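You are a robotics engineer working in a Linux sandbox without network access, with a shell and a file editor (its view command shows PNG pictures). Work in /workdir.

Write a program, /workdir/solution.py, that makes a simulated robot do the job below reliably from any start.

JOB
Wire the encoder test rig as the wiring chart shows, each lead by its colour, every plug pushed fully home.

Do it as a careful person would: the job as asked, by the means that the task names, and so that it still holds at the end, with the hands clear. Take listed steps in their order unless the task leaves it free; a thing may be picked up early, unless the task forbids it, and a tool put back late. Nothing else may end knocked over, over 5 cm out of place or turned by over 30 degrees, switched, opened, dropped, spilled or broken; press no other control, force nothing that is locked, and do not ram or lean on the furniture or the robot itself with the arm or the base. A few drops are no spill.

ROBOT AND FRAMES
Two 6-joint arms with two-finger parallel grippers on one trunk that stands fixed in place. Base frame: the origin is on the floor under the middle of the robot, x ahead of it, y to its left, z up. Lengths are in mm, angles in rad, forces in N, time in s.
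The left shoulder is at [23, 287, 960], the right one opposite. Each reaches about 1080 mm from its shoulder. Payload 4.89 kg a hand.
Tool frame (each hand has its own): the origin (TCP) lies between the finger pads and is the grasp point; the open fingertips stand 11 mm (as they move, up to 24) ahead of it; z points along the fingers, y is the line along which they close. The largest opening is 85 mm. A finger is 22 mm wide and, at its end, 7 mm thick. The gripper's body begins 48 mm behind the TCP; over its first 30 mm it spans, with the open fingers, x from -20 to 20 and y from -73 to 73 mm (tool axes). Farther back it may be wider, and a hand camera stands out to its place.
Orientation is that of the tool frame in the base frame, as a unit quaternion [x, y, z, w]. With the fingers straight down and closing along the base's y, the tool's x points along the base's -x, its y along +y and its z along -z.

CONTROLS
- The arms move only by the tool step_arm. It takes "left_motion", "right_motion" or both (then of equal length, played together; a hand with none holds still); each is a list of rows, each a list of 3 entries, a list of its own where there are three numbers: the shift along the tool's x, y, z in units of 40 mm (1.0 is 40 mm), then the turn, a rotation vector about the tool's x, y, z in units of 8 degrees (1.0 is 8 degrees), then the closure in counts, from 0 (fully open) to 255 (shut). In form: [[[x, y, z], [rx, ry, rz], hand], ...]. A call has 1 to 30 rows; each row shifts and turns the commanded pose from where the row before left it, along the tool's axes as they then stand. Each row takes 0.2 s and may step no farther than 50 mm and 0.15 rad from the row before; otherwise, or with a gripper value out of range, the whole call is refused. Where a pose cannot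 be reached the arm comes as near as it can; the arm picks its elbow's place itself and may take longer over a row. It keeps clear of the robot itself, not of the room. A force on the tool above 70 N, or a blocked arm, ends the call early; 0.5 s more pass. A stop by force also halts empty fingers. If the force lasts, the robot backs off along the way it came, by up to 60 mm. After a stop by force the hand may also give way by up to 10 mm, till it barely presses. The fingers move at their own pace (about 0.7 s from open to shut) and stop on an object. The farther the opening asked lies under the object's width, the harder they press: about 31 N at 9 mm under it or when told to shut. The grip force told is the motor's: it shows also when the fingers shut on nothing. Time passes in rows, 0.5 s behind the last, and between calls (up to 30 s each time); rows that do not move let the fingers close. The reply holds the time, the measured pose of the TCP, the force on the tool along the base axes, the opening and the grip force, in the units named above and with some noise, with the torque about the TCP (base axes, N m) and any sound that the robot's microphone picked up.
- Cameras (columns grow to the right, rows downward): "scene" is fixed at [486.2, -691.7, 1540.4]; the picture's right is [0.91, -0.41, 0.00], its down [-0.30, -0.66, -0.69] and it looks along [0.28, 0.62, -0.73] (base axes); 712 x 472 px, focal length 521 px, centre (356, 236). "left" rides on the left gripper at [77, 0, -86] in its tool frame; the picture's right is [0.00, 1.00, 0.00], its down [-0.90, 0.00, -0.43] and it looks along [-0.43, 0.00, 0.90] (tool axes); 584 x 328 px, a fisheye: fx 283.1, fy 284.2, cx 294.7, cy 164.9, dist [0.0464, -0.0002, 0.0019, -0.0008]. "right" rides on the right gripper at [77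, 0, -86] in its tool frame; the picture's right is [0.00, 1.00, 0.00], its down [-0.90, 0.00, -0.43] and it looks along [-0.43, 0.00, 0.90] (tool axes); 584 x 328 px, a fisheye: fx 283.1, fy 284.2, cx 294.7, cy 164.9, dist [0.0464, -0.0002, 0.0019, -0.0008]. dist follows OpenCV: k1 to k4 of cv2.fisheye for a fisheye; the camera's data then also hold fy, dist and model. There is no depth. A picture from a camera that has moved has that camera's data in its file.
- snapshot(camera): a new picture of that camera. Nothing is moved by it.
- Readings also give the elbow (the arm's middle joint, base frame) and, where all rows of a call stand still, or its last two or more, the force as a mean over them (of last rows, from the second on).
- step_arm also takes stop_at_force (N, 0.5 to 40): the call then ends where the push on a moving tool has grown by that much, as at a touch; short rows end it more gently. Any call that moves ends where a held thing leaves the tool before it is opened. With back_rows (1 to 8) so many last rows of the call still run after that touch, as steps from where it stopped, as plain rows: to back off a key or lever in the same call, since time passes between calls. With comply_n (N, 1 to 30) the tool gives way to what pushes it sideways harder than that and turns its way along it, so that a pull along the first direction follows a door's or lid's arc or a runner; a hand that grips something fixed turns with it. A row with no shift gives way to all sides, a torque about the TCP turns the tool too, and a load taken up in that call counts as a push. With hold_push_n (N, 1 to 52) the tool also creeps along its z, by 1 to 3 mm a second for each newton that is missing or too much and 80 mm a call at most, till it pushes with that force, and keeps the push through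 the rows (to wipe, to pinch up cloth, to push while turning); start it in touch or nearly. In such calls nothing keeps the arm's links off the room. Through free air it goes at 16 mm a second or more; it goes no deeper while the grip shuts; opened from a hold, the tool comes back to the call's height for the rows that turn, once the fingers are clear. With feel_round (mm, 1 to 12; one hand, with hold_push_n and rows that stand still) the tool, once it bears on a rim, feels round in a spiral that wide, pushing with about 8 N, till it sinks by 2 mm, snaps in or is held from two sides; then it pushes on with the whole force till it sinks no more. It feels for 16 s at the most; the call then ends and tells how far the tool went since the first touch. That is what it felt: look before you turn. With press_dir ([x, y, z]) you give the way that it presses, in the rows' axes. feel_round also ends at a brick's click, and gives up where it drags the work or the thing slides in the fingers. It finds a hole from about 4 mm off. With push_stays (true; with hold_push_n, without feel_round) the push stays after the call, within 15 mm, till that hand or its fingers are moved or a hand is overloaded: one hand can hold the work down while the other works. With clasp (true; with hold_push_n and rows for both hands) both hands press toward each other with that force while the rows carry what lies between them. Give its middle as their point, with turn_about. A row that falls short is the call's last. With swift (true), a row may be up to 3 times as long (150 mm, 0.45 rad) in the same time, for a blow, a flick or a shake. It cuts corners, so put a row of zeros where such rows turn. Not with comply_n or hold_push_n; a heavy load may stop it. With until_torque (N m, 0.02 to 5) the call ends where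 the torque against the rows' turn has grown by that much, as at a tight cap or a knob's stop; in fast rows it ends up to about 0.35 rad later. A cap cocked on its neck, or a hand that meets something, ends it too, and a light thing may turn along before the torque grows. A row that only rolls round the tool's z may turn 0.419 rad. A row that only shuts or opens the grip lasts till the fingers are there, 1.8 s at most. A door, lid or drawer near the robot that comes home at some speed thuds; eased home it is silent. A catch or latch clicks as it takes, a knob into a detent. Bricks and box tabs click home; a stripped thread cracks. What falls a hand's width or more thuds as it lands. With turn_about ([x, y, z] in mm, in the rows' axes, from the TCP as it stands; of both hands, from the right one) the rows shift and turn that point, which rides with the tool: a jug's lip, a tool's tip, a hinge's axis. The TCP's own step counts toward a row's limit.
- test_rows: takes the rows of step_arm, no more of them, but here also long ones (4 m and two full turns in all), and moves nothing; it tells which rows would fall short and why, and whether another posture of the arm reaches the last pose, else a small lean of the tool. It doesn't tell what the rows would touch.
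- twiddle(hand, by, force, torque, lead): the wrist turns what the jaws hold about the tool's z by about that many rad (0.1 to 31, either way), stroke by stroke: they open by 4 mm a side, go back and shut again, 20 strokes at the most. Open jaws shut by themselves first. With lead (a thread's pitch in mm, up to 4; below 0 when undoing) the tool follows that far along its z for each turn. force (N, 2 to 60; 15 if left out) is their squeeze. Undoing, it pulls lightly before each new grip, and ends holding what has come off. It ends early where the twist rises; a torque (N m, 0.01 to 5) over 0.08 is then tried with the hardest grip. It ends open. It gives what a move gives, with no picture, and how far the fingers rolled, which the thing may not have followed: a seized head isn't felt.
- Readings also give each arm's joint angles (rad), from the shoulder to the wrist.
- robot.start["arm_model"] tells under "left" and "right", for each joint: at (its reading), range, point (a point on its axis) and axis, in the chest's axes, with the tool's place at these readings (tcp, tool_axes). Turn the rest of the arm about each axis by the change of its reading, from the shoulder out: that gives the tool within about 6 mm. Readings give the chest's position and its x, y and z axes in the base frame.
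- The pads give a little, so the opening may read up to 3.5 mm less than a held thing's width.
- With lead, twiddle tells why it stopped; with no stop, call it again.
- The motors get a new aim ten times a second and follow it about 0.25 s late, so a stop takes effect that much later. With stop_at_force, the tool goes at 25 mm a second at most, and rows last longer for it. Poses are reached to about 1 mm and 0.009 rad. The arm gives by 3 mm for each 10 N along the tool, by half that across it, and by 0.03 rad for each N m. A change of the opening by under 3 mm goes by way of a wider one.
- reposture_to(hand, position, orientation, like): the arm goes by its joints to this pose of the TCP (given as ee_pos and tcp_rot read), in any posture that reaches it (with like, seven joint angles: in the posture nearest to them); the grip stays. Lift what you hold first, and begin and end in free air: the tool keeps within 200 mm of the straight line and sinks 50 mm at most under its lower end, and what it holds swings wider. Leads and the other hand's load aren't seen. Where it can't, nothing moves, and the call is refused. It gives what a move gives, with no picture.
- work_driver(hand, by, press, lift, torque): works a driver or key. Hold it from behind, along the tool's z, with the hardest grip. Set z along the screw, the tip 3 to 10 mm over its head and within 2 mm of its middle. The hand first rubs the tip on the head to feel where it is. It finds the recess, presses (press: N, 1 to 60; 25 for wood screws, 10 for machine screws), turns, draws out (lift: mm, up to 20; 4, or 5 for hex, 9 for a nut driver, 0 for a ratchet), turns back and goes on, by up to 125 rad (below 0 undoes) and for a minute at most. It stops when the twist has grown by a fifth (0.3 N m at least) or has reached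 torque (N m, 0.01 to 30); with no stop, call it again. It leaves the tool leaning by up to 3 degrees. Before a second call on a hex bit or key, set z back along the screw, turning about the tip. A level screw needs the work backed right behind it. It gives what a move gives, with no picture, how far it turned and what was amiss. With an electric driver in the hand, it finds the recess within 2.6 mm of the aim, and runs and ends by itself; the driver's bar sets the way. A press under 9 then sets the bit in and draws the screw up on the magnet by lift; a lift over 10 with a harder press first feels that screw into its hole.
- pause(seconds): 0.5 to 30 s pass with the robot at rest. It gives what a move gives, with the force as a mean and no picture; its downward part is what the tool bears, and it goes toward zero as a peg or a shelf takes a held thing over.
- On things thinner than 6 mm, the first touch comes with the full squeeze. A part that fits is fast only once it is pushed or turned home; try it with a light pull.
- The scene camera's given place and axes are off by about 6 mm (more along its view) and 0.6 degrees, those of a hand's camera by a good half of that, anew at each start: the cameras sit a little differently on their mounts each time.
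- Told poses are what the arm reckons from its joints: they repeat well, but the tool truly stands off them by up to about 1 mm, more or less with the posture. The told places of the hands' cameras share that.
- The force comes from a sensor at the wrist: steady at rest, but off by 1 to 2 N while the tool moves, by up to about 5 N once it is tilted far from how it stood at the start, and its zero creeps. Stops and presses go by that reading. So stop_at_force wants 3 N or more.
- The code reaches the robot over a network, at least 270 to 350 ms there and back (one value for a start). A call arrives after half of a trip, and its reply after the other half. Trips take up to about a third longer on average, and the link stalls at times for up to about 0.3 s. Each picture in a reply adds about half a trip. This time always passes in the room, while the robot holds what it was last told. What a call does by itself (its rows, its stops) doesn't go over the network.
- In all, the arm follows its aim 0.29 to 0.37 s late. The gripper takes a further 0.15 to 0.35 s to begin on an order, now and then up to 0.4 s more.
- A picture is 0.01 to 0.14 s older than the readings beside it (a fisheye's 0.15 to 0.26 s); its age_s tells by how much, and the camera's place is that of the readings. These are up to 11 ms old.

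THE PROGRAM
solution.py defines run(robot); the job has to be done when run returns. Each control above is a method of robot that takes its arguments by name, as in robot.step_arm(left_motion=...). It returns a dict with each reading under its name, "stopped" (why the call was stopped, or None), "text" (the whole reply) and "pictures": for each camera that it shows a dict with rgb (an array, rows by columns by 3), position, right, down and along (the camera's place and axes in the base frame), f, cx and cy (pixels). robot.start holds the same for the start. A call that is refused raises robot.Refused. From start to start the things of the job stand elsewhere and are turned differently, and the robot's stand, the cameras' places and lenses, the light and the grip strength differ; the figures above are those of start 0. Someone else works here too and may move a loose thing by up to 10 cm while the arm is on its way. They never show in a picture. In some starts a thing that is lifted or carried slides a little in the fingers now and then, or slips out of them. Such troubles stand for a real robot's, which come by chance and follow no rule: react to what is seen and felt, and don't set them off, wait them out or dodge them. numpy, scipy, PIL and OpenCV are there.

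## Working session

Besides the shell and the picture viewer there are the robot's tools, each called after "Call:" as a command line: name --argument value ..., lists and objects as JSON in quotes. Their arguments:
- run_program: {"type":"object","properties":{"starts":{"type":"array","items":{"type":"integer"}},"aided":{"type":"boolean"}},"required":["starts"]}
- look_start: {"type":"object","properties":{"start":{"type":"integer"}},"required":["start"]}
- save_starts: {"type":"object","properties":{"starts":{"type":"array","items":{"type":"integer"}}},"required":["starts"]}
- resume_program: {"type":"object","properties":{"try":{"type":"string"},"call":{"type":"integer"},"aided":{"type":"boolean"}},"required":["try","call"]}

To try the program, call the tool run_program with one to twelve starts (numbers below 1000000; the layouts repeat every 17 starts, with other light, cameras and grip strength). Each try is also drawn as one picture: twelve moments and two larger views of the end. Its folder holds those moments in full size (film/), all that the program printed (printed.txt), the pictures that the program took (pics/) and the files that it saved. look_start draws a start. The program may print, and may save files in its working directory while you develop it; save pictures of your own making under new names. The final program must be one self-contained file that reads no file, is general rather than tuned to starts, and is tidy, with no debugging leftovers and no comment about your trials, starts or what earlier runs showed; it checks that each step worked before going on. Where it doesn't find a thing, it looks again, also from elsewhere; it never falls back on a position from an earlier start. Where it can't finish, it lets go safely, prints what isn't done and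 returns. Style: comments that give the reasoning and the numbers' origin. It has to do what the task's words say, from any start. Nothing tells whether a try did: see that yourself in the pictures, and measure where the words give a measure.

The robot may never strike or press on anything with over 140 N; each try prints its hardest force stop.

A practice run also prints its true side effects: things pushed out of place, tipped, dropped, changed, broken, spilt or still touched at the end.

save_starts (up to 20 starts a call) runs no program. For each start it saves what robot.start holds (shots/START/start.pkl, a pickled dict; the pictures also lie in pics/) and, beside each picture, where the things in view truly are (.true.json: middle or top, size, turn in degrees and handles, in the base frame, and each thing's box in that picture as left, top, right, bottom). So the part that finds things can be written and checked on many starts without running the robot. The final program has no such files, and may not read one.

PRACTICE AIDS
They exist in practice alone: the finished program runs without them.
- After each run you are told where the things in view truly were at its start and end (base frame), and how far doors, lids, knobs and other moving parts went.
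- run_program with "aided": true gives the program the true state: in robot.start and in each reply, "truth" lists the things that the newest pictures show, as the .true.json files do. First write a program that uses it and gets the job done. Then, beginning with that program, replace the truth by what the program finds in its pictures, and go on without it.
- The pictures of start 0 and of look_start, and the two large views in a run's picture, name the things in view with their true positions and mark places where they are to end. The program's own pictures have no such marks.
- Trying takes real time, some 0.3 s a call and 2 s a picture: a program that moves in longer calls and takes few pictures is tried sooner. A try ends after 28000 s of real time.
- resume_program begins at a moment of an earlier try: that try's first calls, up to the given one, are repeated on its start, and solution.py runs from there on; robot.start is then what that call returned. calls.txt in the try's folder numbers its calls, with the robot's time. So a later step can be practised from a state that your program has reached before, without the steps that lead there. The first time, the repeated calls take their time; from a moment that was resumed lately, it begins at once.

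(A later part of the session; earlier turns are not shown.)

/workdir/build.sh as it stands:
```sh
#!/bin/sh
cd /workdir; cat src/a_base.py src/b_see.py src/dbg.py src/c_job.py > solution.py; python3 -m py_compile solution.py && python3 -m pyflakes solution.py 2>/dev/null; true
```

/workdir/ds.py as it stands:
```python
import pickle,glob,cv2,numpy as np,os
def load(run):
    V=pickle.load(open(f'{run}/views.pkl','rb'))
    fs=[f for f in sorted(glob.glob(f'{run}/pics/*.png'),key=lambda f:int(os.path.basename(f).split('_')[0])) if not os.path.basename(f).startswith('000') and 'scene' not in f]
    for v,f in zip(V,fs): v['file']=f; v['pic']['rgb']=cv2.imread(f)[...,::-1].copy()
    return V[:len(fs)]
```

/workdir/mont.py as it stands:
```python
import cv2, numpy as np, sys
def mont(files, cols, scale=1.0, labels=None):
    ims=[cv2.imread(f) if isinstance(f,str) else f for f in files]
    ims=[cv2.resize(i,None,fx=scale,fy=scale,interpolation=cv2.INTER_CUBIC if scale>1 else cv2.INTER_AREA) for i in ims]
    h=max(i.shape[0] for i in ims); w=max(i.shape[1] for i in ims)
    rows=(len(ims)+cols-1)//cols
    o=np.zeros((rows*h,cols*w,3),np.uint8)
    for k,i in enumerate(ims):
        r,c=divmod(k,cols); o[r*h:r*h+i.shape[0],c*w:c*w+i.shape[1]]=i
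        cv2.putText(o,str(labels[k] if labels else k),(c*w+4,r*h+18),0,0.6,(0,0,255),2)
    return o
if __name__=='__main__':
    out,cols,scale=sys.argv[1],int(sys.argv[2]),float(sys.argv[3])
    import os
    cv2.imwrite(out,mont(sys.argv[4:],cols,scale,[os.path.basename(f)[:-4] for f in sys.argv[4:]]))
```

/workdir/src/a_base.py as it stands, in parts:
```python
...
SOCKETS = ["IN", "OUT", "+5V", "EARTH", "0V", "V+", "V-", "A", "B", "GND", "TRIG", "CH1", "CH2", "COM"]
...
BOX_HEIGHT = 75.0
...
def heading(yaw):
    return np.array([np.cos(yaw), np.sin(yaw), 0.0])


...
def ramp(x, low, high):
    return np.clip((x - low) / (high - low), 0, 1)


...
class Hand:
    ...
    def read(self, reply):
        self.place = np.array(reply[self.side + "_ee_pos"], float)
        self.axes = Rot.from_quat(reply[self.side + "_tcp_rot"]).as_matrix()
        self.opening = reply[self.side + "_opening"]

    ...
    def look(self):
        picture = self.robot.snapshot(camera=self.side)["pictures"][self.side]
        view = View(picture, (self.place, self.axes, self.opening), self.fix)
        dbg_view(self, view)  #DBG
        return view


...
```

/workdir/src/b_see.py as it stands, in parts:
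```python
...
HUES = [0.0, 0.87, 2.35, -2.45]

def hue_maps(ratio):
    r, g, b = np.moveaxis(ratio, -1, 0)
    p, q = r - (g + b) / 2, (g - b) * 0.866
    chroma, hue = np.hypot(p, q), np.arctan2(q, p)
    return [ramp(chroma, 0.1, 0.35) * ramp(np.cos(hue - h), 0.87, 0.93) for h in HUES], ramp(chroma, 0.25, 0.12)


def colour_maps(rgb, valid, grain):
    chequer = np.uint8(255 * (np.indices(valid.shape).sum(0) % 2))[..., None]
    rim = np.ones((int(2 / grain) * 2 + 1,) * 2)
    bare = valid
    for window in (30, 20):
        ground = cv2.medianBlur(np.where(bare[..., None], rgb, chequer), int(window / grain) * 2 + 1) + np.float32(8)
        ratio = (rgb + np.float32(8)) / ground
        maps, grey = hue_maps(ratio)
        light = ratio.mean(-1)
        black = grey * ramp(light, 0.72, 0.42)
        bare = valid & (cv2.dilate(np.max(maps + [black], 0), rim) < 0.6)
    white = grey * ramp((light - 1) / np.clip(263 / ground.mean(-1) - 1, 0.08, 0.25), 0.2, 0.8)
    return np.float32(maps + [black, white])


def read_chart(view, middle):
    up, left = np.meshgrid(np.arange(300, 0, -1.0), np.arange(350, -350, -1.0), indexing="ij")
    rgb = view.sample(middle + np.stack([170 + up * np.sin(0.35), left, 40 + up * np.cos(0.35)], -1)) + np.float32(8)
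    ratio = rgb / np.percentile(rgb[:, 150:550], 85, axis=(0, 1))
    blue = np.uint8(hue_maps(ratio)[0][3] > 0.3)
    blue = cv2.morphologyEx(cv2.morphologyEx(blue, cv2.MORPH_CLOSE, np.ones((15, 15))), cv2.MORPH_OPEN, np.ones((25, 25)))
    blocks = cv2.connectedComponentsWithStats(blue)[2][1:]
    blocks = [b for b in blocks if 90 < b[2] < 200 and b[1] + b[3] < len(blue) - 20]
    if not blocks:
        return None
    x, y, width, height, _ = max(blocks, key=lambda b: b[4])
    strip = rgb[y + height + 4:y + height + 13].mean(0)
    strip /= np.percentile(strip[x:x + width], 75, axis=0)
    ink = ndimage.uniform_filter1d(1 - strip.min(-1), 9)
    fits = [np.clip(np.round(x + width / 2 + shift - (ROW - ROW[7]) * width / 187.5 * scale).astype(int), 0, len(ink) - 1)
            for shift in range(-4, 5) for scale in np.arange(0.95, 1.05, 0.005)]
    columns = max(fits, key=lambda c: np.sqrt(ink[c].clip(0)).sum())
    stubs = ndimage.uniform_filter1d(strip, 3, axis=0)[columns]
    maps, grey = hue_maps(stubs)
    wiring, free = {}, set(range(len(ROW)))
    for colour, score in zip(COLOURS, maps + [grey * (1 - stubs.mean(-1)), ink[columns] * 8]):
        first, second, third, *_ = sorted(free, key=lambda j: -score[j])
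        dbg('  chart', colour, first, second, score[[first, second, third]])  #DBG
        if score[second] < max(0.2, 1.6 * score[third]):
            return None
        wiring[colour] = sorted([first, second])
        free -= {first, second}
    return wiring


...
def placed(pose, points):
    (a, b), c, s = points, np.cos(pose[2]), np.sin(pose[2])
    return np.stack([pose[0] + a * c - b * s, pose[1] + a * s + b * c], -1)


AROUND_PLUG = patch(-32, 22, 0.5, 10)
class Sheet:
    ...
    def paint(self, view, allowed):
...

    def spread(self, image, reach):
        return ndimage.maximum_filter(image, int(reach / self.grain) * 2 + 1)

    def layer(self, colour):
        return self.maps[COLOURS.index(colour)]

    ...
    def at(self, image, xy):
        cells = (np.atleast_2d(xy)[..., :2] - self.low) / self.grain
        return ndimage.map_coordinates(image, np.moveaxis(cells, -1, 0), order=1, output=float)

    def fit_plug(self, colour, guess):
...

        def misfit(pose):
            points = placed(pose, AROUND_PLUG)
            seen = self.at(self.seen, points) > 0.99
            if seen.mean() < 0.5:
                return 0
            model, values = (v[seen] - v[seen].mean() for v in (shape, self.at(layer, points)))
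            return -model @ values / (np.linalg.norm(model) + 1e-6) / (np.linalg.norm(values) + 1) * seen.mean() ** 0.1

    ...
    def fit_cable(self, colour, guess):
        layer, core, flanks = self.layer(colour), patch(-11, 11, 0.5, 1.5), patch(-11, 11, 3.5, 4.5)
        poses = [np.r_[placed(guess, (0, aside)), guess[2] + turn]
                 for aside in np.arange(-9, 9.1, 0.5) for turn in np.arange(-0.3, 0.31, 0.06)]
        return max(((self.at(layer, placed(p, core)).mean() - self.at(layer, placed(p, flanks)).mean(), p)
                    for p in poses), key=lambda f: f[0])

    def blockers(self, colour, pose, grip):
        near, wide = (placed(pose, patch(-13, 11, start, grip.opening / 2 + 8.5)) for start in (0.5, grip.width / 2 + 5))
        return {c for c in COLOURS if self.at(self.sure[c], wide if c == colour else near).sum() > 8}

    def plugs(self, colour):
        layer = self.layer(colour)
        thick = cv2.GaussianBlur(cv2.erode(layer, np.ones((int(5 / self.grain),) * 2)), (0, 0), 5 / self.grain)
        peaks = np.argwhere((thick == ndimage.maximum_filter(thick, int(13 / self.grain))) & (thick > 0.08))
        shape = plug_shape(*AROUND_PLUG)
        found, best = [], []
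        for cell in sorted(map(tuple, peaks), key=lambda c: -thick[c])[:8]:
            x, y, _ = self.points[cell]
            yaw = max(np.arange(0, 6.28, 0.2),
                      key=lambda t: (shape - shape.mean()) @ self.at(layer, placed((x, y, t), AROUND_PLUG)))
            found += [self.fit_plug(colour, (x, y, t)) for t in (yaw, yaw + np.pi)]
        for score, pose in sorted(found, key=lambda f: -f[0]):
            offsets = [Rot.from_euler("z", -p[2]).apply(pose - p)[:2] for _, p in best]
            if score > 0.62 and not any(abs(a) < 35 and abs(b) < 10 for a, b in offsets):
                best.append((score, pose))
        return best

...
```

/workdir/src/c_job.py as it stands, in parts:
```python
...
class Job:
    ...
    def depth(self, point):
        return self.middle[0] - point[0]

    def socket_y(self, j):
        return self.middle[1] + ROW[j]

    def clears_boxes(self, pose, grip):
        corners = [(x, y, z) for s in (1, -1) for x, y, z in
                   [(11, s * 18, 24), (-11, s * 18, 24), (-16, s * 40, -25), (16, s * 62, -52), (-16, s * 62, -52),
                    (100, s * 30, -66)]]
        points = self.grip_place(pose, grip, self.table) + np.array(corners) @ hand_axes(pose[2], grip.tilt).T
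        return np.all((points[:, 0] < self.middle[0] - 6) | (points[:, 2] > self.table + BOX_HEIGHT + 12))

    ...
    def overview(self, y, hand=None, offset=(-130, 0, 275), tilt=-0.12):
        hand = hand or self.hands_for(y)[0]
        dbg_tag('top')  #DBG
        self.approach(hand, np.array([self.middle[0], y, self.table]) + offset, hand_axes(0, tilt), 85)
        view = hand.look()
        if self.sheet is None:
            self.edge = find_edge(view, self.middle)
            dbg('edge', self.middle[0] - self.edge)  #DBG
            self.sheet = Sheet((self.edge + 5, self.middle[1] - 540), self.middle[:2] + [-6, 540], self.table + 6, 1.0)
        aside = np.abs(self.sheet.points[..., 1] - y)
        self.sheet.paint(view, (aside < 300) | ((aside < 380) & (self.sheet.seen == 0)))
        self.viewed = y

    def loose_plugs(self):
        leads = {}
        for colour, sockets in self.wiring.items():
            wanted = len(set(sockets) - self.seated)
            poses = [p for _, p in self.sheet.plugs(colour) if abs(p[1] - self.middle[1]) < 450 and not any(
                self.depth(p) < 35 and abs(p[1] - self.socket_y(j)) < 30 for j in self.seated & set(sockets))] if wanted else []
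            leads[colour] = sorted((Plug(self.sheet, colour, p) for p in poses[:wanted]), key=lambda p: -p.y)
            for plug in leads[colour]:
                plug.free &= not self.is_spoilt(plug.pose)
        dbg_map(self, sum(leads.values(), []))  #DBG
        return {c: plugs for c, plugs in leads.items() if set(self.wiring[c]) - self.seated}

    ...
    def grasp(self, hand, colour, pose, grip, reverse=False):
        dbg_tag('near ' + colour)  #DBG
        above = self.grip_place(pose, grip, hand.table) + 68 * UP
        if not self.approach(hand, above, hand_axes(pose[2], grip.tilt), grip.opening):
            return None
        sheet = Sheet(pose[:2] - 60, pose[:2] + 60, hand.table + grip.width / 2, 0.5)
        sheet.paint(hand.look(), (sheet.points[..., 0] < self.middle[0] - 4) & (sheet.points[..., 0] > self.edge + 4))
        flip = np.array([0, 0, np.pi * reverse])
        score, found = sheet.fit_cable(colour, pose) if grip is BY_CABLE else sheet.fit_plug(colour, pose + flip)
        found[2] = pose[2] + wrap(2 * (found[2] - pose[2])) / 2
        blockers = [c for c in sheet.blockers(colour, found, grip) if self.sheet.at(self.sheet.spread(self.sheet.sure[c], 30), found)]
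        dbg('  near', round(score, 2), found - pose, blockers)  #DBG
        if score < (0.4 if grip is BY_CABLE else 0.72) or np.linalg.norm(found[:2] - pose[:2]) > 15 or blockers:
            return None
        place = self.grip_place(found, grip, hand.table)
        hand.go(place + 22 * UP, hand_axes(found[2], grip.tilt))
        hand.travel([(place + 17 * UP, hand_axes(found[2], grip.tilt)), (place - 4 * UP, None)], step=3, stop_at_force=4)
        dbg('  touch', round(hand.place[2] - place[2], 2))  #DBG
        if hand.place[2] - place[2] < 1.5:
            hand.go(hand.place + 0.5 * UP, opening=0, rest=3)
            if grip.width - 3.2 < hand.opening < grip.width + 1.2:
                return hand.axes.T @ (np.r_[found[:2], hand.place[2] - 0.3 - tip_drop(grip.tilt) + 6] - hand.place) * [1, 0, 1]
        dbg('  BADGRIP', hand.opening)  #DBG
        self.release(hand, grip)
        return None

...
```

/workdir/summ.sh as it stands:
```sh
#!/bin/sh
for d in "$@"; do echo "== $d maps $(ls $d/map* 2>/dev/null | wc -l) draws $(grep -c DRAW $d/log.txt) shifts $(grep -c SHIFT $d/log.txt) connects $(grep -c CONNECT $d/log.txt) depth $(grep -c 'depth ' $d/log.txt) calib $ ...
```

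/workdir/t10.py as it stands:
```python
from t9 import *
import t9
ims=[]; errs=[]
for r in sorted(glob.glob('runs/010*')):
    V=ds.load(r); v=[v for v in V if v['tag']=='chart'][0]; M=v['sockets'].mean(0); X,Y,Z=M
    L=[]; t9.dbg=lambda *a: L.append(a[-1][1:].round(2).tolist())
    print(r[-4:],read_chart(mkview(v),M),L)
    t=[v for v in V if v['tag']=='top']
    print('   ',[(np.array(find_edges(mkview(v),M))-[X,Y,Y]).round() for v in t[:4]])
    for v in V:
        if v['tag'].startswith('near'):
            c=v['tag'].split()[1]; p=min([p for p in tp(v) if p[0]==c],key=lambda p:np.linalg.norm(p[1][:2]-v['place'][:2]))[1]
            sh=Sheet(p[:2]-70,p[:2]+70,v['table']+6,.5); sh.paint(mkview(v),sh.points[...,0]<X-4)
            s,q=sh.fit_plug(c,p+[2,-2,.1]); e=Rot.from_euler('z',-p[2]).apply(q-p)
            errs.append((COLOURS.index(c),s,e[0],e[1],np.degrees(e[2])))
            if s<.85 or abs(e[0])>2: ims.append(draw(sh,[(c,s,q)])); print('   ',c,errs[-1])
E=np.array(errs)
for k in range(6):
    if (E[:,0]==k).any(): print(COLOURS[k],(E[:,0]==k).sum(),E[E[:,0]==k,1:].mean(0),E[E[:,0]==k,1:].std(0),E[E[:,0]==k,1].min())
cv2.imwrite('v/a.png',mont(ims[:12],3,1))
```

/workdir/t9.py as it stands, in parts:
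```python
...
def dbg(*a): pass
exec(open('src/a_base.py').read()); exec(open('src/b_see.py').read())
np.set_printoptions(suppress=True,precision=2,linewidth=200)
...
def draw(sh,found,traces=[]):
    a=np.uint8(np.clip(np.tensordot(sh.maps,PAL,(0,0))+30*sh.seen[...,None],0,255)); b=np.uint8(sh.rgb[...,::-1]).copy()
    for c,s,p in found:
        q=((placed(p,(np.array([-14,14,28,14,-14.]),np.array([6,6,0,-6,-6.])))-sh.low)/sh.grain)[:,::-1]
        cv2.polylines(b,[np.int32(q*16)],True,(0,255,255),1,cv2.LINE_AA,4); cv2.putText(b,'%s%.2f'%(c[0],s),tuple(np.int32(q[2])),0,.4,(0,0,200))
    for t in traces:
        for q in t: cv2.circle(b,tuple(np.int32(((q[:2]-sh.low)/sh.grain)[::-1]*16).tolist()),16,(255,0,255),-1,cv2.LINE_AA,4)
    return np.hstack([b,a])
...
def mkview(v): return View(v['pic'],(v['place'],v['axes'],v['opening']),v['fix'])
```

View /workdir/v/a.png

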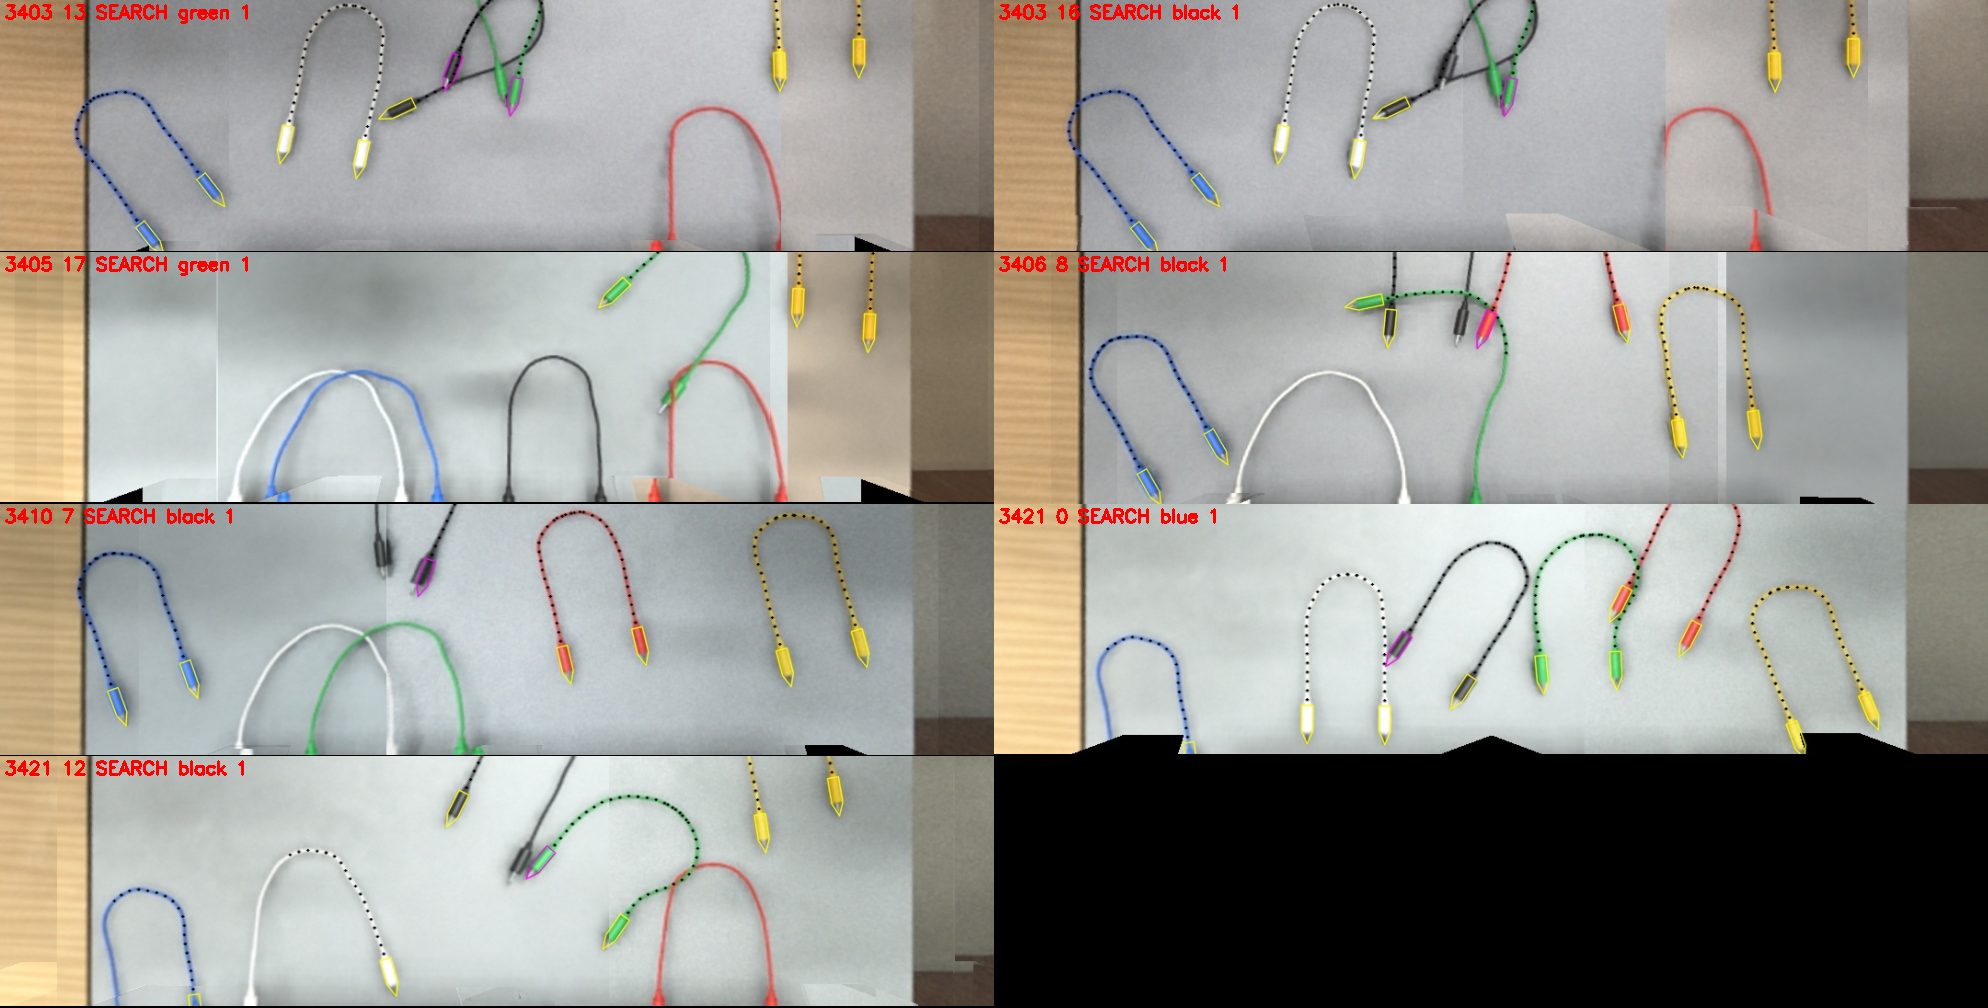

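```bash
cd /workdir && cp -r src old/src_012 && python3 - <<'E'
def rep(a,b):
    global s
    assert s.count(a)==1,(s.count(a),a)
    s=s.replace(a,b)
s=open('src/b_see.py').read()
rep('''    return np.float32(maps + [black, white])
''','''    black = np.maximum(black, cv2.morphologyEx(black, cv2.MORPH_CLOSE, disc(3 / grain)) * (np.max(maps, 0) < 0.3))
    return np.float32(maps + [black, white])
''')
rep('''def hue_maps(ratio):''','''def disc(radius):
    return cv2.getStructuringElement(cv2.MORPH_ELLIPSE, (int(radius) * 2 + 1,) * 2)


def hue_maps(ratio):''')
rep('''        def misfit(pose):
            points = placed(pose, AROUND_PLUG)
            seen = self.at(self.seen, points) > 0.99
''','''        bare = self.seen * ~np.any([mark for c, mark in self.sure.items() if c != colour], 0)

        def misfit(pose):
            points = placed(pose, AROUND_PLUG)
            seen = self.at(bare, points) > 0.99
''')
rep('''        thick = cv2.GaussianBlur(cv2.erode(layer, np.ones((int(5 / self.grain),) * 2)), (0, 0), 5 / self.grain)
        peaks = np.argwhere((thick == ndimage.maximum_filter(thick, int(13 / self.grain))) & (thick > 0.08))
''','''        thick = cv2.GaussianBlur(cv2.erode(layer, disc(2 / self.grain)), (0, 0), 3 / self.grain)
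        peaks = np.argwhere((thick == self.spread(thick, 6)) & (thick > 0.15))
''')
rep("[:8]:","[:10]:")
rep("def plugs(self, colour):","def plugs(self, colour, least):")
rep("score > 0.62 and","score > least and")
open('src/b_see.py','w').write(s)
s=open('src/c_job.py').read()
rep('''    def clears_boxes(self''','''    def in_sight(self, view, points):
        low = np.array([self.middle[0] - 5, self.socket_y(-1) - 35, self.table - 10])
        high = np.array([self.middle[0] + 200, self.socket_y(0) + 35, self.table + BOX_HEIGHT + 5])
        ray = points - view.place + 1e-6
        a, b = (low - view.place) / ray, (high - view.place) / ray
        hidden = np.minimum(a, b).max(-1) < np.minimum(np.maximum(a, b).min(-1), 1)
        return ~hidden & (points[..., 0] > self.edge + 4)

    def clears_boxes(self''')
rep("self.middle[:2] + [-6, 540]","self.middle[:2] + [70, 540]")
rep("self.sheet.paint(view, (aside < 300) | ((aside < 380) & (self.sheet.seen == 0)))","wanted = (aside < 300) | ((aside < 380) & (self.sheet.seen == 0))\n        self.sheet.paint(view, wanted & self.in_sight(view, self.sheet.points))")
rep("self.sheet.plugs(colour) if","self.sheet.plugs(colour, 0.62 if self.tries[\"search\", colour] < 2 else 0.45) if")
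rep("        sheet.paint(hand.look(), (sheet.points[..., 0] < self.middle[0] - 4) & (sheet.points[..., 0] > self.edge + 4))\n","        view = hand.look()\n        sheet.paint(view, self.in_sight(view, sheet.points))\n")
open('src/c_job.py','w').write(s)
E
cat > t17.py <<'E'
# offline replay of the maps: are all loose plugs found, and with what margin?
from t9 import *
import t9, itertools, os
from collections import Counter, namedtuple
G=t9.__dict__
G['dbg']=lambda *a:None; G['dbg_tag']=lambda t:None
exec(open('src/c_job.py').read(),G)
W={'red': [0, 2], 'yellow': [1, 5], 'green': [7, 11], 'blue': [8, 12], 'black': [4, 6], 'white': [9, 13]}
out=sys.argv[1]; os.makedirs(out,exist_ok=True)
for r in sys.argv[2:]:
    V=ds.load(r); j=G['Job'].__new__(G['Job']); j.sheet=None; j.seated=set(); j.approach=lambda *a:True; last=None; R=[]
    for l in open(r+'/log.txt'):
        w=l.split()
        if not w: continue
        if w[0]=='view' and w[2]=='top':
            v=V[int(w[1])]; j.middle=v['sockets'].mean(0); j.table=v['table']
            j.overview(v['place'][1],type('H',(),dict(look=lambda s:mkview(v)))())
        if w[0]=='CONNECT': last=SOCKETS.index(w[2])
        if w[0]=='depth2' and w[-1]=='True': j.seated.add(last)
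        if w[0]=='map':
            F=[]; bad=False
            for c,js in W.items():
                n=len(set(js)-j.seated)
                if not n: continue
                P=[(s,p) for s,p in j.sheet.plugs(c,.4) if abs(p[1]-j.middle[1])<450 and not any(j.depth(p)<35 and abs(p[1]-j.socket_y(k))<30 for k in j.seated&set(js))]
                sc=[s for s,p in P]+[0]*3; R.append((sc[n-1],sc[n])); F+=[(c,s,p) for s,p in P]
                if sc[n-1]<.68 or sc[n]>.6: bad=True; print(r[-4:],w[1],c,n,np.round(sc[:n+1],2))
            if bad: cv2.imwrite(f'{out}/{r[-4:]}_{w[1]}.jpg',draw(j.sheet,F)[:,:1080])
    R=np.array(R); print(r[-4:],'true',np.percentile(R[:,0],[0,10,50]),'false',np.percentile(R[:,1],[50,90,100]),flush=True)
E
rm -rf v/m; (python3 t17.py v/m runs/012_start3403 runs/012_start3405 runs/012_start3416 > v/o1.txt &  python3 t17.py v/m runs/012_start3406 runs/012_start3410 runs/012_start3421 > v/o2.txt; wait); cat v/o1.txt v/o2.txt
```

```text
3403 0 black 2 [0.91 0.91 0.62]
3403 2 yellow 2 [0.86 0.84 0.65]
3403 3 red 1 [0.9  0.64]
3403 3 yellow 2 [0.86 0.85 0.65]
3403 4 yellow 2 [0.86 0.84 0.65]
3403 5 yellow 2 [0.84 0.77 0.7 ]
3403 5 black 2 [0.9  0.89 0.62]
3403 6 yellow 2 [0.84 0.76 0.74]
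3403 6 black 2 [0.91 0.89 0.61]
3403 7 yellow 2 [0.84 0.75 0.74]
3403 8 yellow 2 [0.84 0.75 0.74]
3403 9 yellow 2 [0.84 0.75 0.74]
3403 9 black 2 [0.91 0.77 0.76]
3403 10 yellow 2 [0.84 0.75 0.74]
3403 10 black 2 [0.91 0.75 0.75]
3403 11 yellow 2 [0.84 0.75 0.74]
3403 11 black 2 [0.91 0.83 0.72]
3403 12 yellow 2 [0.84 0.84 0.65]
3403 13 yellow 2 [0.84 0.84 0.65]
3403 14 yellow 2 [0.84 0.84 0.65]
3403 15 yellow 2 [0.85 0.83 0.63]
3403 16 yellow 2 [0.82 0.79 0.62]
3403 17 yellow 2 [0.82 0.79 0.62]
3403 18 yellow 2 [0.85 0.78 0.65]
3403 19 yellow 2 [0.85 0.79 0.65]
3403 20 yellow 2 [0.85 0.79 0.65]
3403 21 yellow 2 [0.85 0.75 0.71]
3403 22 yellow 2 [0.85 0.73 0.63]
3403 23 yellow 2 [0.85 0.85 0.63]
3403 24 yellow 2 [0.85 0.85 0.63]
3403 25 yellow 2 [0.85 0.85 0.63]
3403 26 yellow 2 [0.85 0.85 0.63]
3403 27 yellow 2 [0.85 0.85 0.63]
3403 28 yellow 2 [0.85 0.85 0.63]
3403 29 yellow 2 [0.85 0.85 0.63]
3403 30 yellow 2 [0.85 0.85 0.63]
3403 31 yellow 2 [0.85 0.85 0.63]
3403 32 yellow 2 [0.85 0.85 0.63]
3403 33 yellow 2 [0.85 0.85 0.63]
3403 34 yellow 2 [0.85 0.85 0.63]
3403 35 yellow 2 [0.85 0.85 0.63]
3403 36 yellow 2 [0.86 0.84 0.64]
3403 37 yellow 2 [0.89 0.84 0.64]
3403 38 yellow 1 [0.89 0.65]
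3403 true [0.73 0.78 0.87] false [0.52 0.65 0.76]
3405 3 yellow 2 [0.87 0.84 0.64]
3405 4 yellow 2 [0.87 0.83 0.64]
3405 4 white 2 [0.91 0.9  0.67]
3405 5 yellow 2 [0.87 0.84 0.64]
3405 6 yellow 2 [0.87 0.84 0.64]
3405 7 yellow 2 [0.87 0.84 0.64]
3405 8 yellow 2 [0.87 0.84 0.64]
3405 9 yellow 2 [0.87 0.84 0.64]
3405 10 yellow 2 [0.87 0.84 0.64]
3405 11 yellow 2 [0.87 0.84 0.64]
3405 12 yellow 2 [0.87 0.84 0.64]
3405 12 blue 2 [0.92 0.91 0.67]
3405 13 yellow 2 [0.87 0.84 0.64]
3405 14 yellow 2 [0.87 0.84 0.64]
3405 15 yellow 2 [0.87 0.84 0.64]
3405 16 yellow 2 [0.87 0.84 0.64]
3405 17 yellow 2 [0.87 0.84 0.64]
3405 17 green 2 [0.91 0.61 0.  ]
3405 18 yellow 2 [0.87 0.84 0.64]
3405 19 yellow 2 [0.87 0.84 0.64]
3405 20 yellow 2 [0.87 0.84 0.64]
3405 21 yellow 2 [0.87 0.84 0.64]
3405 22 yellow 2 [0.87 0.84 0.64]
3405 23 yellow 2 [0.88 0.83 0.64]
3405 24 yellow 2 [0.88 0.85 0.62]
3405 25 yellow 1 [0.89 0.62]
3405 true [0.61 0.83 0.84] false [0.51 0.64 0.67]
3416 0 red 2 [0.9  0.86 0.65]
3416 1 red 2 [0.9  0.87 0.64]
3416 2 red 2 [0.9  0.87 0.65]
3416 3 red 2 [0.88 0.88 0.68]
3416 4 red 2 [0.9  0.9  0.68]
3416 5 red 2 [0.9  0.89 0.66]
3416 6 red 2 [0.9  0.89 0.65]
3416 6 yellow 2 [0.86 0.81 0.64]
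3416 7 yellow 2 [0.85 0.81 0.63]
3416 8 yellow 2 [0.85 0.83 0.65]
3416 9 yellow 2 [0.83 0.82 0.65]
3416 10 yellow 2 [0.83 0.8  0.65]
3416 11 yellow 2 [0.83 0.8  0.65]
3416 12 yellow 2 [0.83 0.8  0.65]
3416 13 yellow 2 [0.83 0.8  0.65]
3416 14 yellow 2 [0.83 0.8  0.65]
3416 15 yellow 2 [0.83 0.8  0.65]
3416 16 yellow 2 [0.86 0.84 0.66]
3416 17 yellow 2 [0.87 0.84 0.63]
3416 18 yellow 1 [0.87 0.64]
3416 true [0.78 0.8  0.89] false [0.57 0.65 0.68]
3406 1 blue 2 [0.89 0.85 0.61]
3406 2 blue 2 [0.9  0.85 0.6 ]
3406 4 red 2 [0.89 0.87 0.61]
3406 8 blue 2 [0.88 0.87 0.66]
3406 9 blue 2 [0.88 0.87 0.66]
3406 10 yellow 2 [0.83 0.81 0.64]
3406 10 blue 2 [0.89 0.89 0.66]
3406 11 red 2 [0.89 0.88 0.65]
3406 11 blue 2 [0.88 0.86 0.66]
3406 12 red 2 [0.89 0.87 0.64]
3406 12 yellow 2 [0.86 0.85 0.62]
3406 12 green 1 [0.92 0.63]
3406 13 red 2 [0.88 0.88 0.66]
3406 14 red 2 [0.89 0.88 0.61]
3406 15 red 2 [0.9  0.88 0.65]
3406 16 red 2 [0.91 0.84 0.65]
3406 17 red 2 [0.91 0.85 0.66]
3406 18 red 2 [0.9  0.85 0.64]
3406 21 red 1 [0.88 0.61]
3406 true [0.69 0.84 0.87] false [0.52 0.64 0.66]
3410 9 yellow 2 [0.87 0.87 0.63]
3410 11 yellow 2 [0.86 0.84 0.62]
3410 12 yellow 2 [0.86 0.84 0.63]
3410 13 yellow 2 [0.86 0.85 0.65]
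3410 16 yellow 2 [0.85 0.82 0.61]
3410 18 yellow 2 [0.86 0.85 0.64]
3410 20 yellow 1 [0.9  0.64]
3410 true [0.72 0.84 0.88] false [0.56 0.6  0.65]
3421 0 blue 2 [0.9  0.53 0.5 ]
3421 1 black 2 [0.92 0.89 0.65]
3421 4 red 2 [0.9  0.87 0.64]
3421 5 red 2 [0.89 0.89 0.7 ]
3421 5 yellow 2 [0.87 0.85 0.73]
3421 6 red 2 [0.88 0.86 0.72]
3421 6 yellow 2 [0.84 0.8  0.74]
3421 6 black 2 [0.9  0.87 0.62]
3421 7 red 2 [0.89 0.87 0.65]
3421 7 yellow 2 [0.87 0.84 0.74]
3421 8 yellow 2 [0.87 0.84 0.62]
3421 9 yellow 2 [0.87 0.86 0.63]
3421 10 yellow 2 [0.87 0.86 0.63]
3421 11 yellow 2 [0.87 0.86 0.63]
3421 12 yellow 2 [0.87 0.86 0.63]
3421 13 yellow 2 [0.87 0.86 0.63]
3421 16 yellow 2 [0.84 0.8  0.6 ]
3421 17 yellow 2 [0.84 0.8  0.6 ]
3421 18 yellow 2 [0.84 0.8  0.6 ]
3421 24 blue 2 [0.91 0.91 0.91]
3421 25 blue 2 [0.92 0.91 0.91]
3421 26 blue 1 [0.92 0.91]
3421 33 yellow 2 [0.87 0.84 0.63]
3421 35 yellow 1 [0.91 0.63]
3421 true [0.53 0.8  0.88] false [0.   0.63 0.91]
```

```bash
cd /workdir && python3 mont.py v/a.png 2 0.9 v/m/3403_6.jpg v/m/3403_10.jpg v/m/3403_16.jpg v/m/3405_17.jpg v/m/3421_0.jpg v/m/3421_24.jpg
```

```text
(no output)
```

View /workdir/v/a.png

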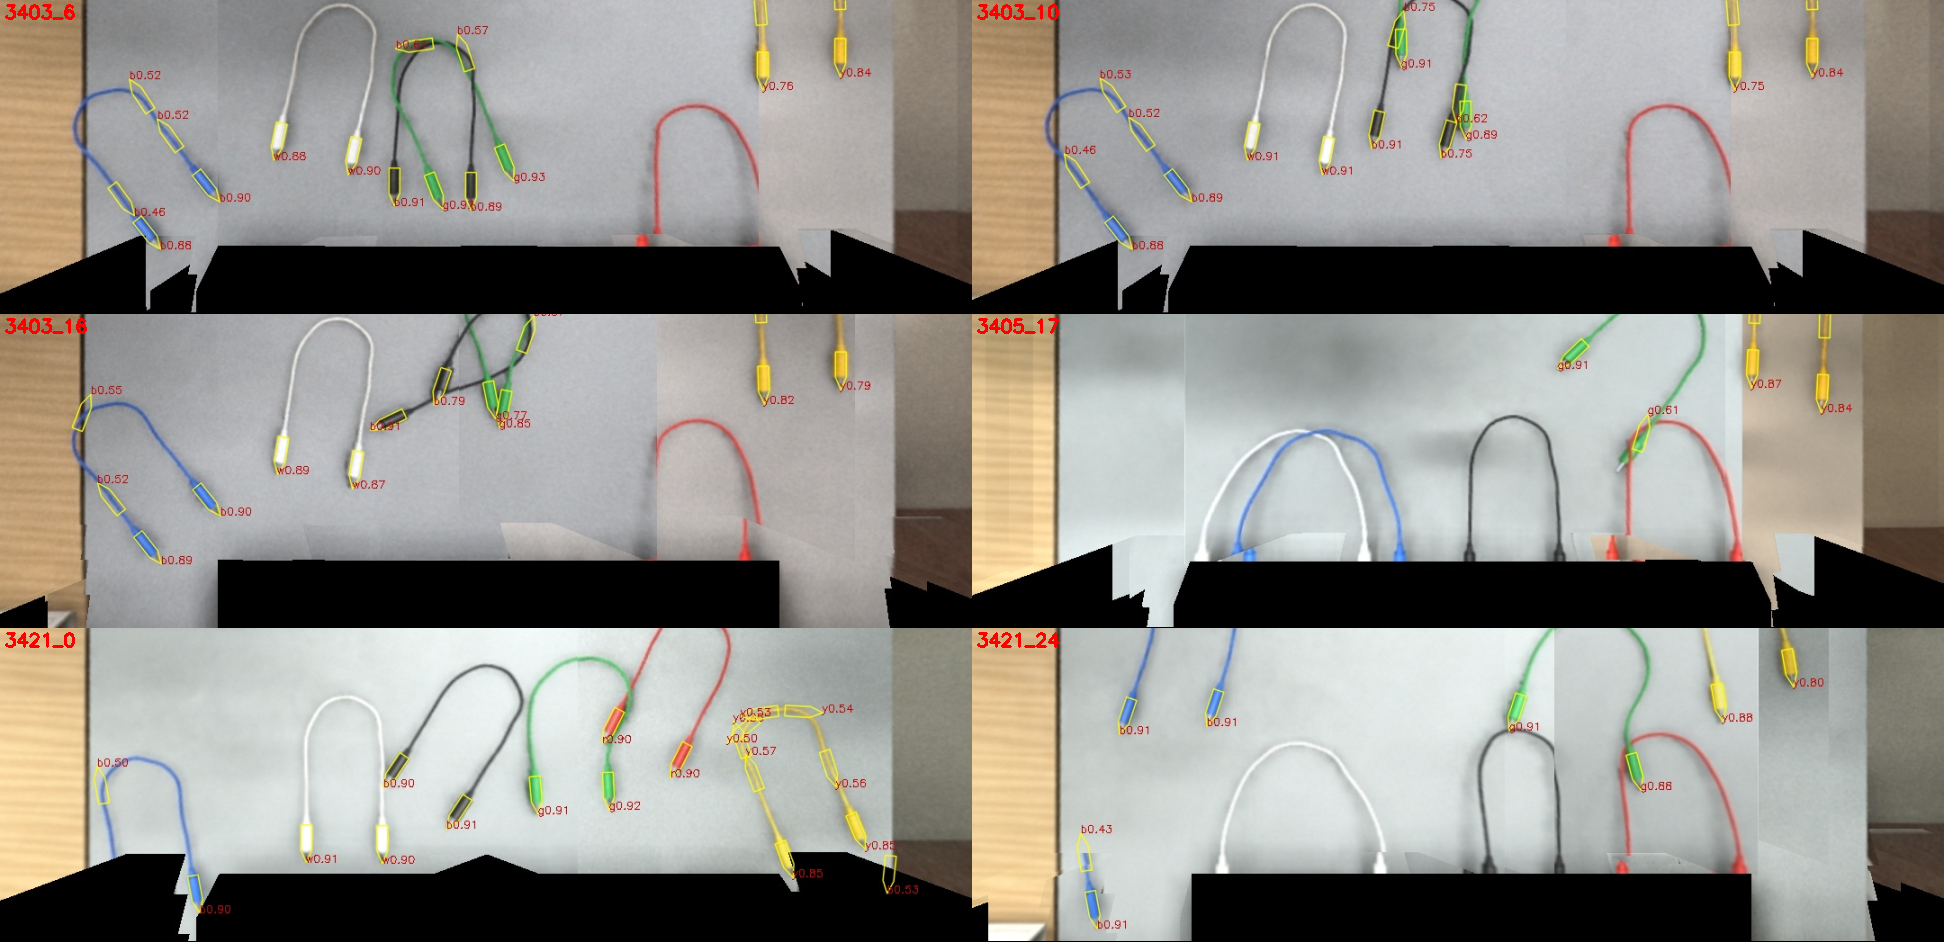

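```bash
cd /workdir && python3 - <<'E'
def rep(a,b):
    global s
    assert s.count(a)==1,(s.count(a),a)
    s=s.replace(a,b)
s=open('src/b_see.py').read()
rep("return [ramp(chroma, 0.1, 0.35) * ramp(np.cos(hue - h), 0.87, 0.93) for h in HUES], ramp(chroma, 0.25, 0.12)",
    "return [chroma * ramp(np.cos(hue - h), 0.87, 0.93) for h in HUES], ramp(chroma, 0.25, 0.12)")
rep("        maps, grey = hue_maps(ratio)\n        light","        chromas, grey = hue_maps(ratio)\n        maps = [ramp(c, 0.1, 0.35) * ramp(c / (cv2.dilate(c, disc(4 / grain)) + 1e-6), 0.25, 0.6) for c in chromas]\n        light")
rep("hue_maps(ratio)[0][3] > 0.3","hue_maps(ratio)[0][3] > 0.175")
rep("maps, grey = hue_maps(stubs)\n","chromas, grey = hue_maps(stubs)\n    maps = [ramp(c, 0.1, 0.35) for c in chromas]\n")
rep("* seen.mean() ** 0.1","* (shape[seen].sum() / shape.sum()) ** 0.3")
rep('''    def spread(self''','''    def forget(self, colour):
        self.layer(colour)[:] = 0

    def spread(self''')
open('src/b_see.py','w').write(s)
E
sed -i "s/if w\[0\]=='CONNECT': last=SOCKETS.index(w\[2\])/if w[0] in('CONNECT','DRAW','SHIFT'): j.sheet.forget(w[1])\n        if w[0]=='CONNECT': last=SOCKETS.index(w[2])/" t17.py
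rm -rf v/m; (python3 t17.py v/m runs/012_start3403 runs/012_start3405 runs/012_start3416 > v/o1.txt &  python3 t17.py v/m runs/012_start3406 runs/012_start3410 runs/012_start3421 > v/o2.txt; wait); cat v/o1.txt v/o2.txt | awk '!seen[$1 $3 $5 $6 $7]++' | head -70; sed -i '/find_edges/d' t10.py; python3 t10.py | cut -c1-200
```

```text
3403 0 black 2 [0.91 0.91 0.6 ]
3403 3 yellow 2 [0.92 0.89 0.6 ]
3403 5 yellow 2 [0.92 0.87 0.67]
3403 6 yellow 2 [0.92 0.86 0.72]
3403 9 black 2 [0.91 0.76 0.68]
3403 10 black 2 [0.91 0.76 0.67]
3403 11 black 2 [0.91 0.83 0.64]
3403 true [0.76 0.8  0.89] false [0.46 0.58 0.72]
3405 4 white 2 [0.91 0.9  0.67]
3405 17 green 2 [0.9  0.56 0.  ]
3405 18 green 2 [0.9  0.66 0.  ]
3405 true [0.56 0.77 0.9 ] false [0.   0.58 0.67]
3416 true [0.74 0.87 0.91] false [0.45 0.58 0.6 ]
3406 8 blue 2 [0.91 0.9  0.63]
3406 10 yellow 2 [0.91 0.9  0.6 ]
3406 10 blue 2 [0.91 0.89 0.63]
3406 12 black 2 [0.69 0.66 0.46]
3406 true [0.66 0.87 0.9 ] false [0.44 0.56 0.63]
3410 9 yellow 2 [0.92 0.92 0.6 ]
3410 true [0.72 0.9  0.91] false [0.51 0.55 0.6 ]
3421 0 blue 2 [0.92 0.   0.  ]
3421 6 yellow 2 [0.91 0.9  0.63]
3421 true [0.   0.86 0.9 ] false [0.   0.51 0.63]
1702 {'red': [0, 2], 'yellow': [1, 5], 'green': [7, 11], 'blue': [8, 12], 'black': [4, 6], 'white': [9, 13]} [[1.0, 0.0], [1.0, 0.0], [0.4699999988079071, 0.0], [1.0, 0.0], [0.7099999785423279, 0.0900
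    white (5, np.float64(0.921933275248053), np.float64(2.5024357621594397), np.float64(1.292455276639491), np.float64(0.21186665874222296))
    white (5, np.float64(0.9230223222529071), np.float64(2.688164007981781), np.float64(0.45343282670737645), np.float64(-0.0020114321228940787))
1704 {'red': [0, 2], 'yellow': [1, 5], 'green': [7, 11], 'blue': [8, 12], 'black': [4, 6], 'white': [9, 13]} [[1.0, 0.0], [1.0, 0.0], [0.5600000023841858, 0.0], [0.8100000023841858, 0.0], [0.699999988
1708 {'red': [0, 2], 'yellow': [1, 5], 'green': [7, 11], 'blue': [8, 12], 'black': [4, 6], 'white': [9, 13]} [[1.0, 0.0], [1.0, 0.0], [0.7900000214576721, 0.0], [0.8999999761581421, 0.0], [0.649999976
    white (5, np.float64(0.9109518167011986), np.float64(2.498597035248475), np.float64(-0.13667906641905084), np.float64(-0.9951516813204355))
1709 {'red': [0, 2], 'yellow': [1, 5], 'green': [7, 11], 'blue': [8, 12], 'black': [4, 6], 'white': [9, 13]} [[0.949999988079071, 0.0], [1.0, 0.0], [0.5199999809265137, 0.0], [0.8299999833106995, 0.0]
    white (5, np.float64(0.8889714782180027), np.float64(2.0300393796727465), np.float64(-0.4631002918053825), np.float64(-0.9962965466042235))
    white (5, np.float64(0.9130782852739532), np.float64(2.250147928089874), np.float64(-0.5562446547223441), np.float64(-0.3982250427187727))
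1710 {'red': [0, 2], 'yellow': [1, 5], 'green': [7, 11], 'blue': [8, 12], 'black': [4, 6], 'white': [9, 13]} [[1.0, 0.0], [1.0, 0.0], [0.5699999928474426, 0.0], [0.9900000095367432, 0.0], [0.730000019
    white (5, np.float64(0.9223176875735337), np.float64(2.28125964089827), np.float64(1.1240033294991463), np.float64(0.07103718938816346))
1712 {'red': [0, 2], 'yellow': [1, 5], 'green': [7, 11], 'blue': [8, 12], 'black': [4, 6], 'white': [9, 13]} [[0.9399999976158142, 0.0], [1.0, 0.0], [0.5099999904632568, 0.0], [0.8899999856948853, 0.0
1713 {'red': [0, 2], 'yellow': [1, 5], 'green': [7, 11], 'blue': [8, 12], 'black': [4, 6], 'white': [9, 13]} [[1.0, 0.0], [1.0, 0.0], [0.5600000023841858, 0.0], [1.0, 0.0], [0.7300000190734863, 0.0599
    white (5, np.float64(0.9217920945277889), np.float64(2.9144232460736856), np.float64(0.6394735837562882), np.float64(0.5505946658906724))
    white (5, np.float64(0.9200829393441727), np.float64(2.5453746671646633), np.float64(1.217395401904874), np.float64(-0.046076874239474895))
1716 {'red': [0, 2], 'yellow': [1, 5], 'green': [7, 11], 'blue': [8, 12], 'black': [4, 6], 'white': [9, 13]} [[1.0, 0.0], [1.0, 0.0], [0.7300000190734863, 0.0], [0.9399999976158142, 0.0], [0.660000026
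    white (5, np.float64(0.9168442252158876), np.float64(2.1823545788318066), np.float64(-0.21520349619718288), np.float64(-0.02439283218397637))
red 16 [0.93 0.81 0.06 0.27] [0.   0.51 0.61 0.29] 0.9216469486605158
yellow 16 [ 0.93  0.81 -0.2   0.09] [0.   0.65 0.66 0.31] 0.9282962130792624
green 16 [ 0.92  0.73 -0.16  0.06] [0.   0.56 0.75 0.38] 0.921128955020873
black 16 [ 0.91  0.97  0.06 -0.02] [0.01 0.6  0.58 0.41] 0.8890038239149908
white 16 [ 0.92  1.97  0.39 -0.18] [0.01 0.61 0.62 0.49] 0.8889714782180027
```

```bash
cd /workdir && cat > t18.py <<'E'
from t9 import *
from collections import namedtuple
Grip = namedtuple("Grip", "tilt opening width")
ims=[]
for r,n,c in [('3403',31,'green'),('3413',31,'black')]:
    V=ds.load('runs/012_start'+r); v=V[n]; yaw=np.arctan2(-v['axes'][1,0],-v['axes'][0,0]); p=np.r_[v['place'][:2]+3*heading(yaw)[:2],yaw]
    sh=Sheet(p[:2]-60,p[:2]+60,v['table']+2,.5); sh.paint(mkview(v),True)
    s,q=sh.fit_cable(c,p); print(s,q-p,sh.blockers(c,q,Grip(0,11,4)))
    d=draw(sh,[])
    for side in (1,-1):
        P=placed(q,(np.array([-14,8,8,-14.]),side*np.array([5.4,5.4,12.4,12.4])))
        cv2.polylines(d,[np.int32(((P-sh.low)/.5)[:,::-1])],True,(0,255,255),1)
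    ims.append(d)
cv2.imwrite('v/a.png',mont(ims,2,2))
E
python3 t18.py
```

```text
0.8417341047188399 [0. 0. 0.] set()
0.9067562849065248 [-0.15  0.48  0.  ] set()
```

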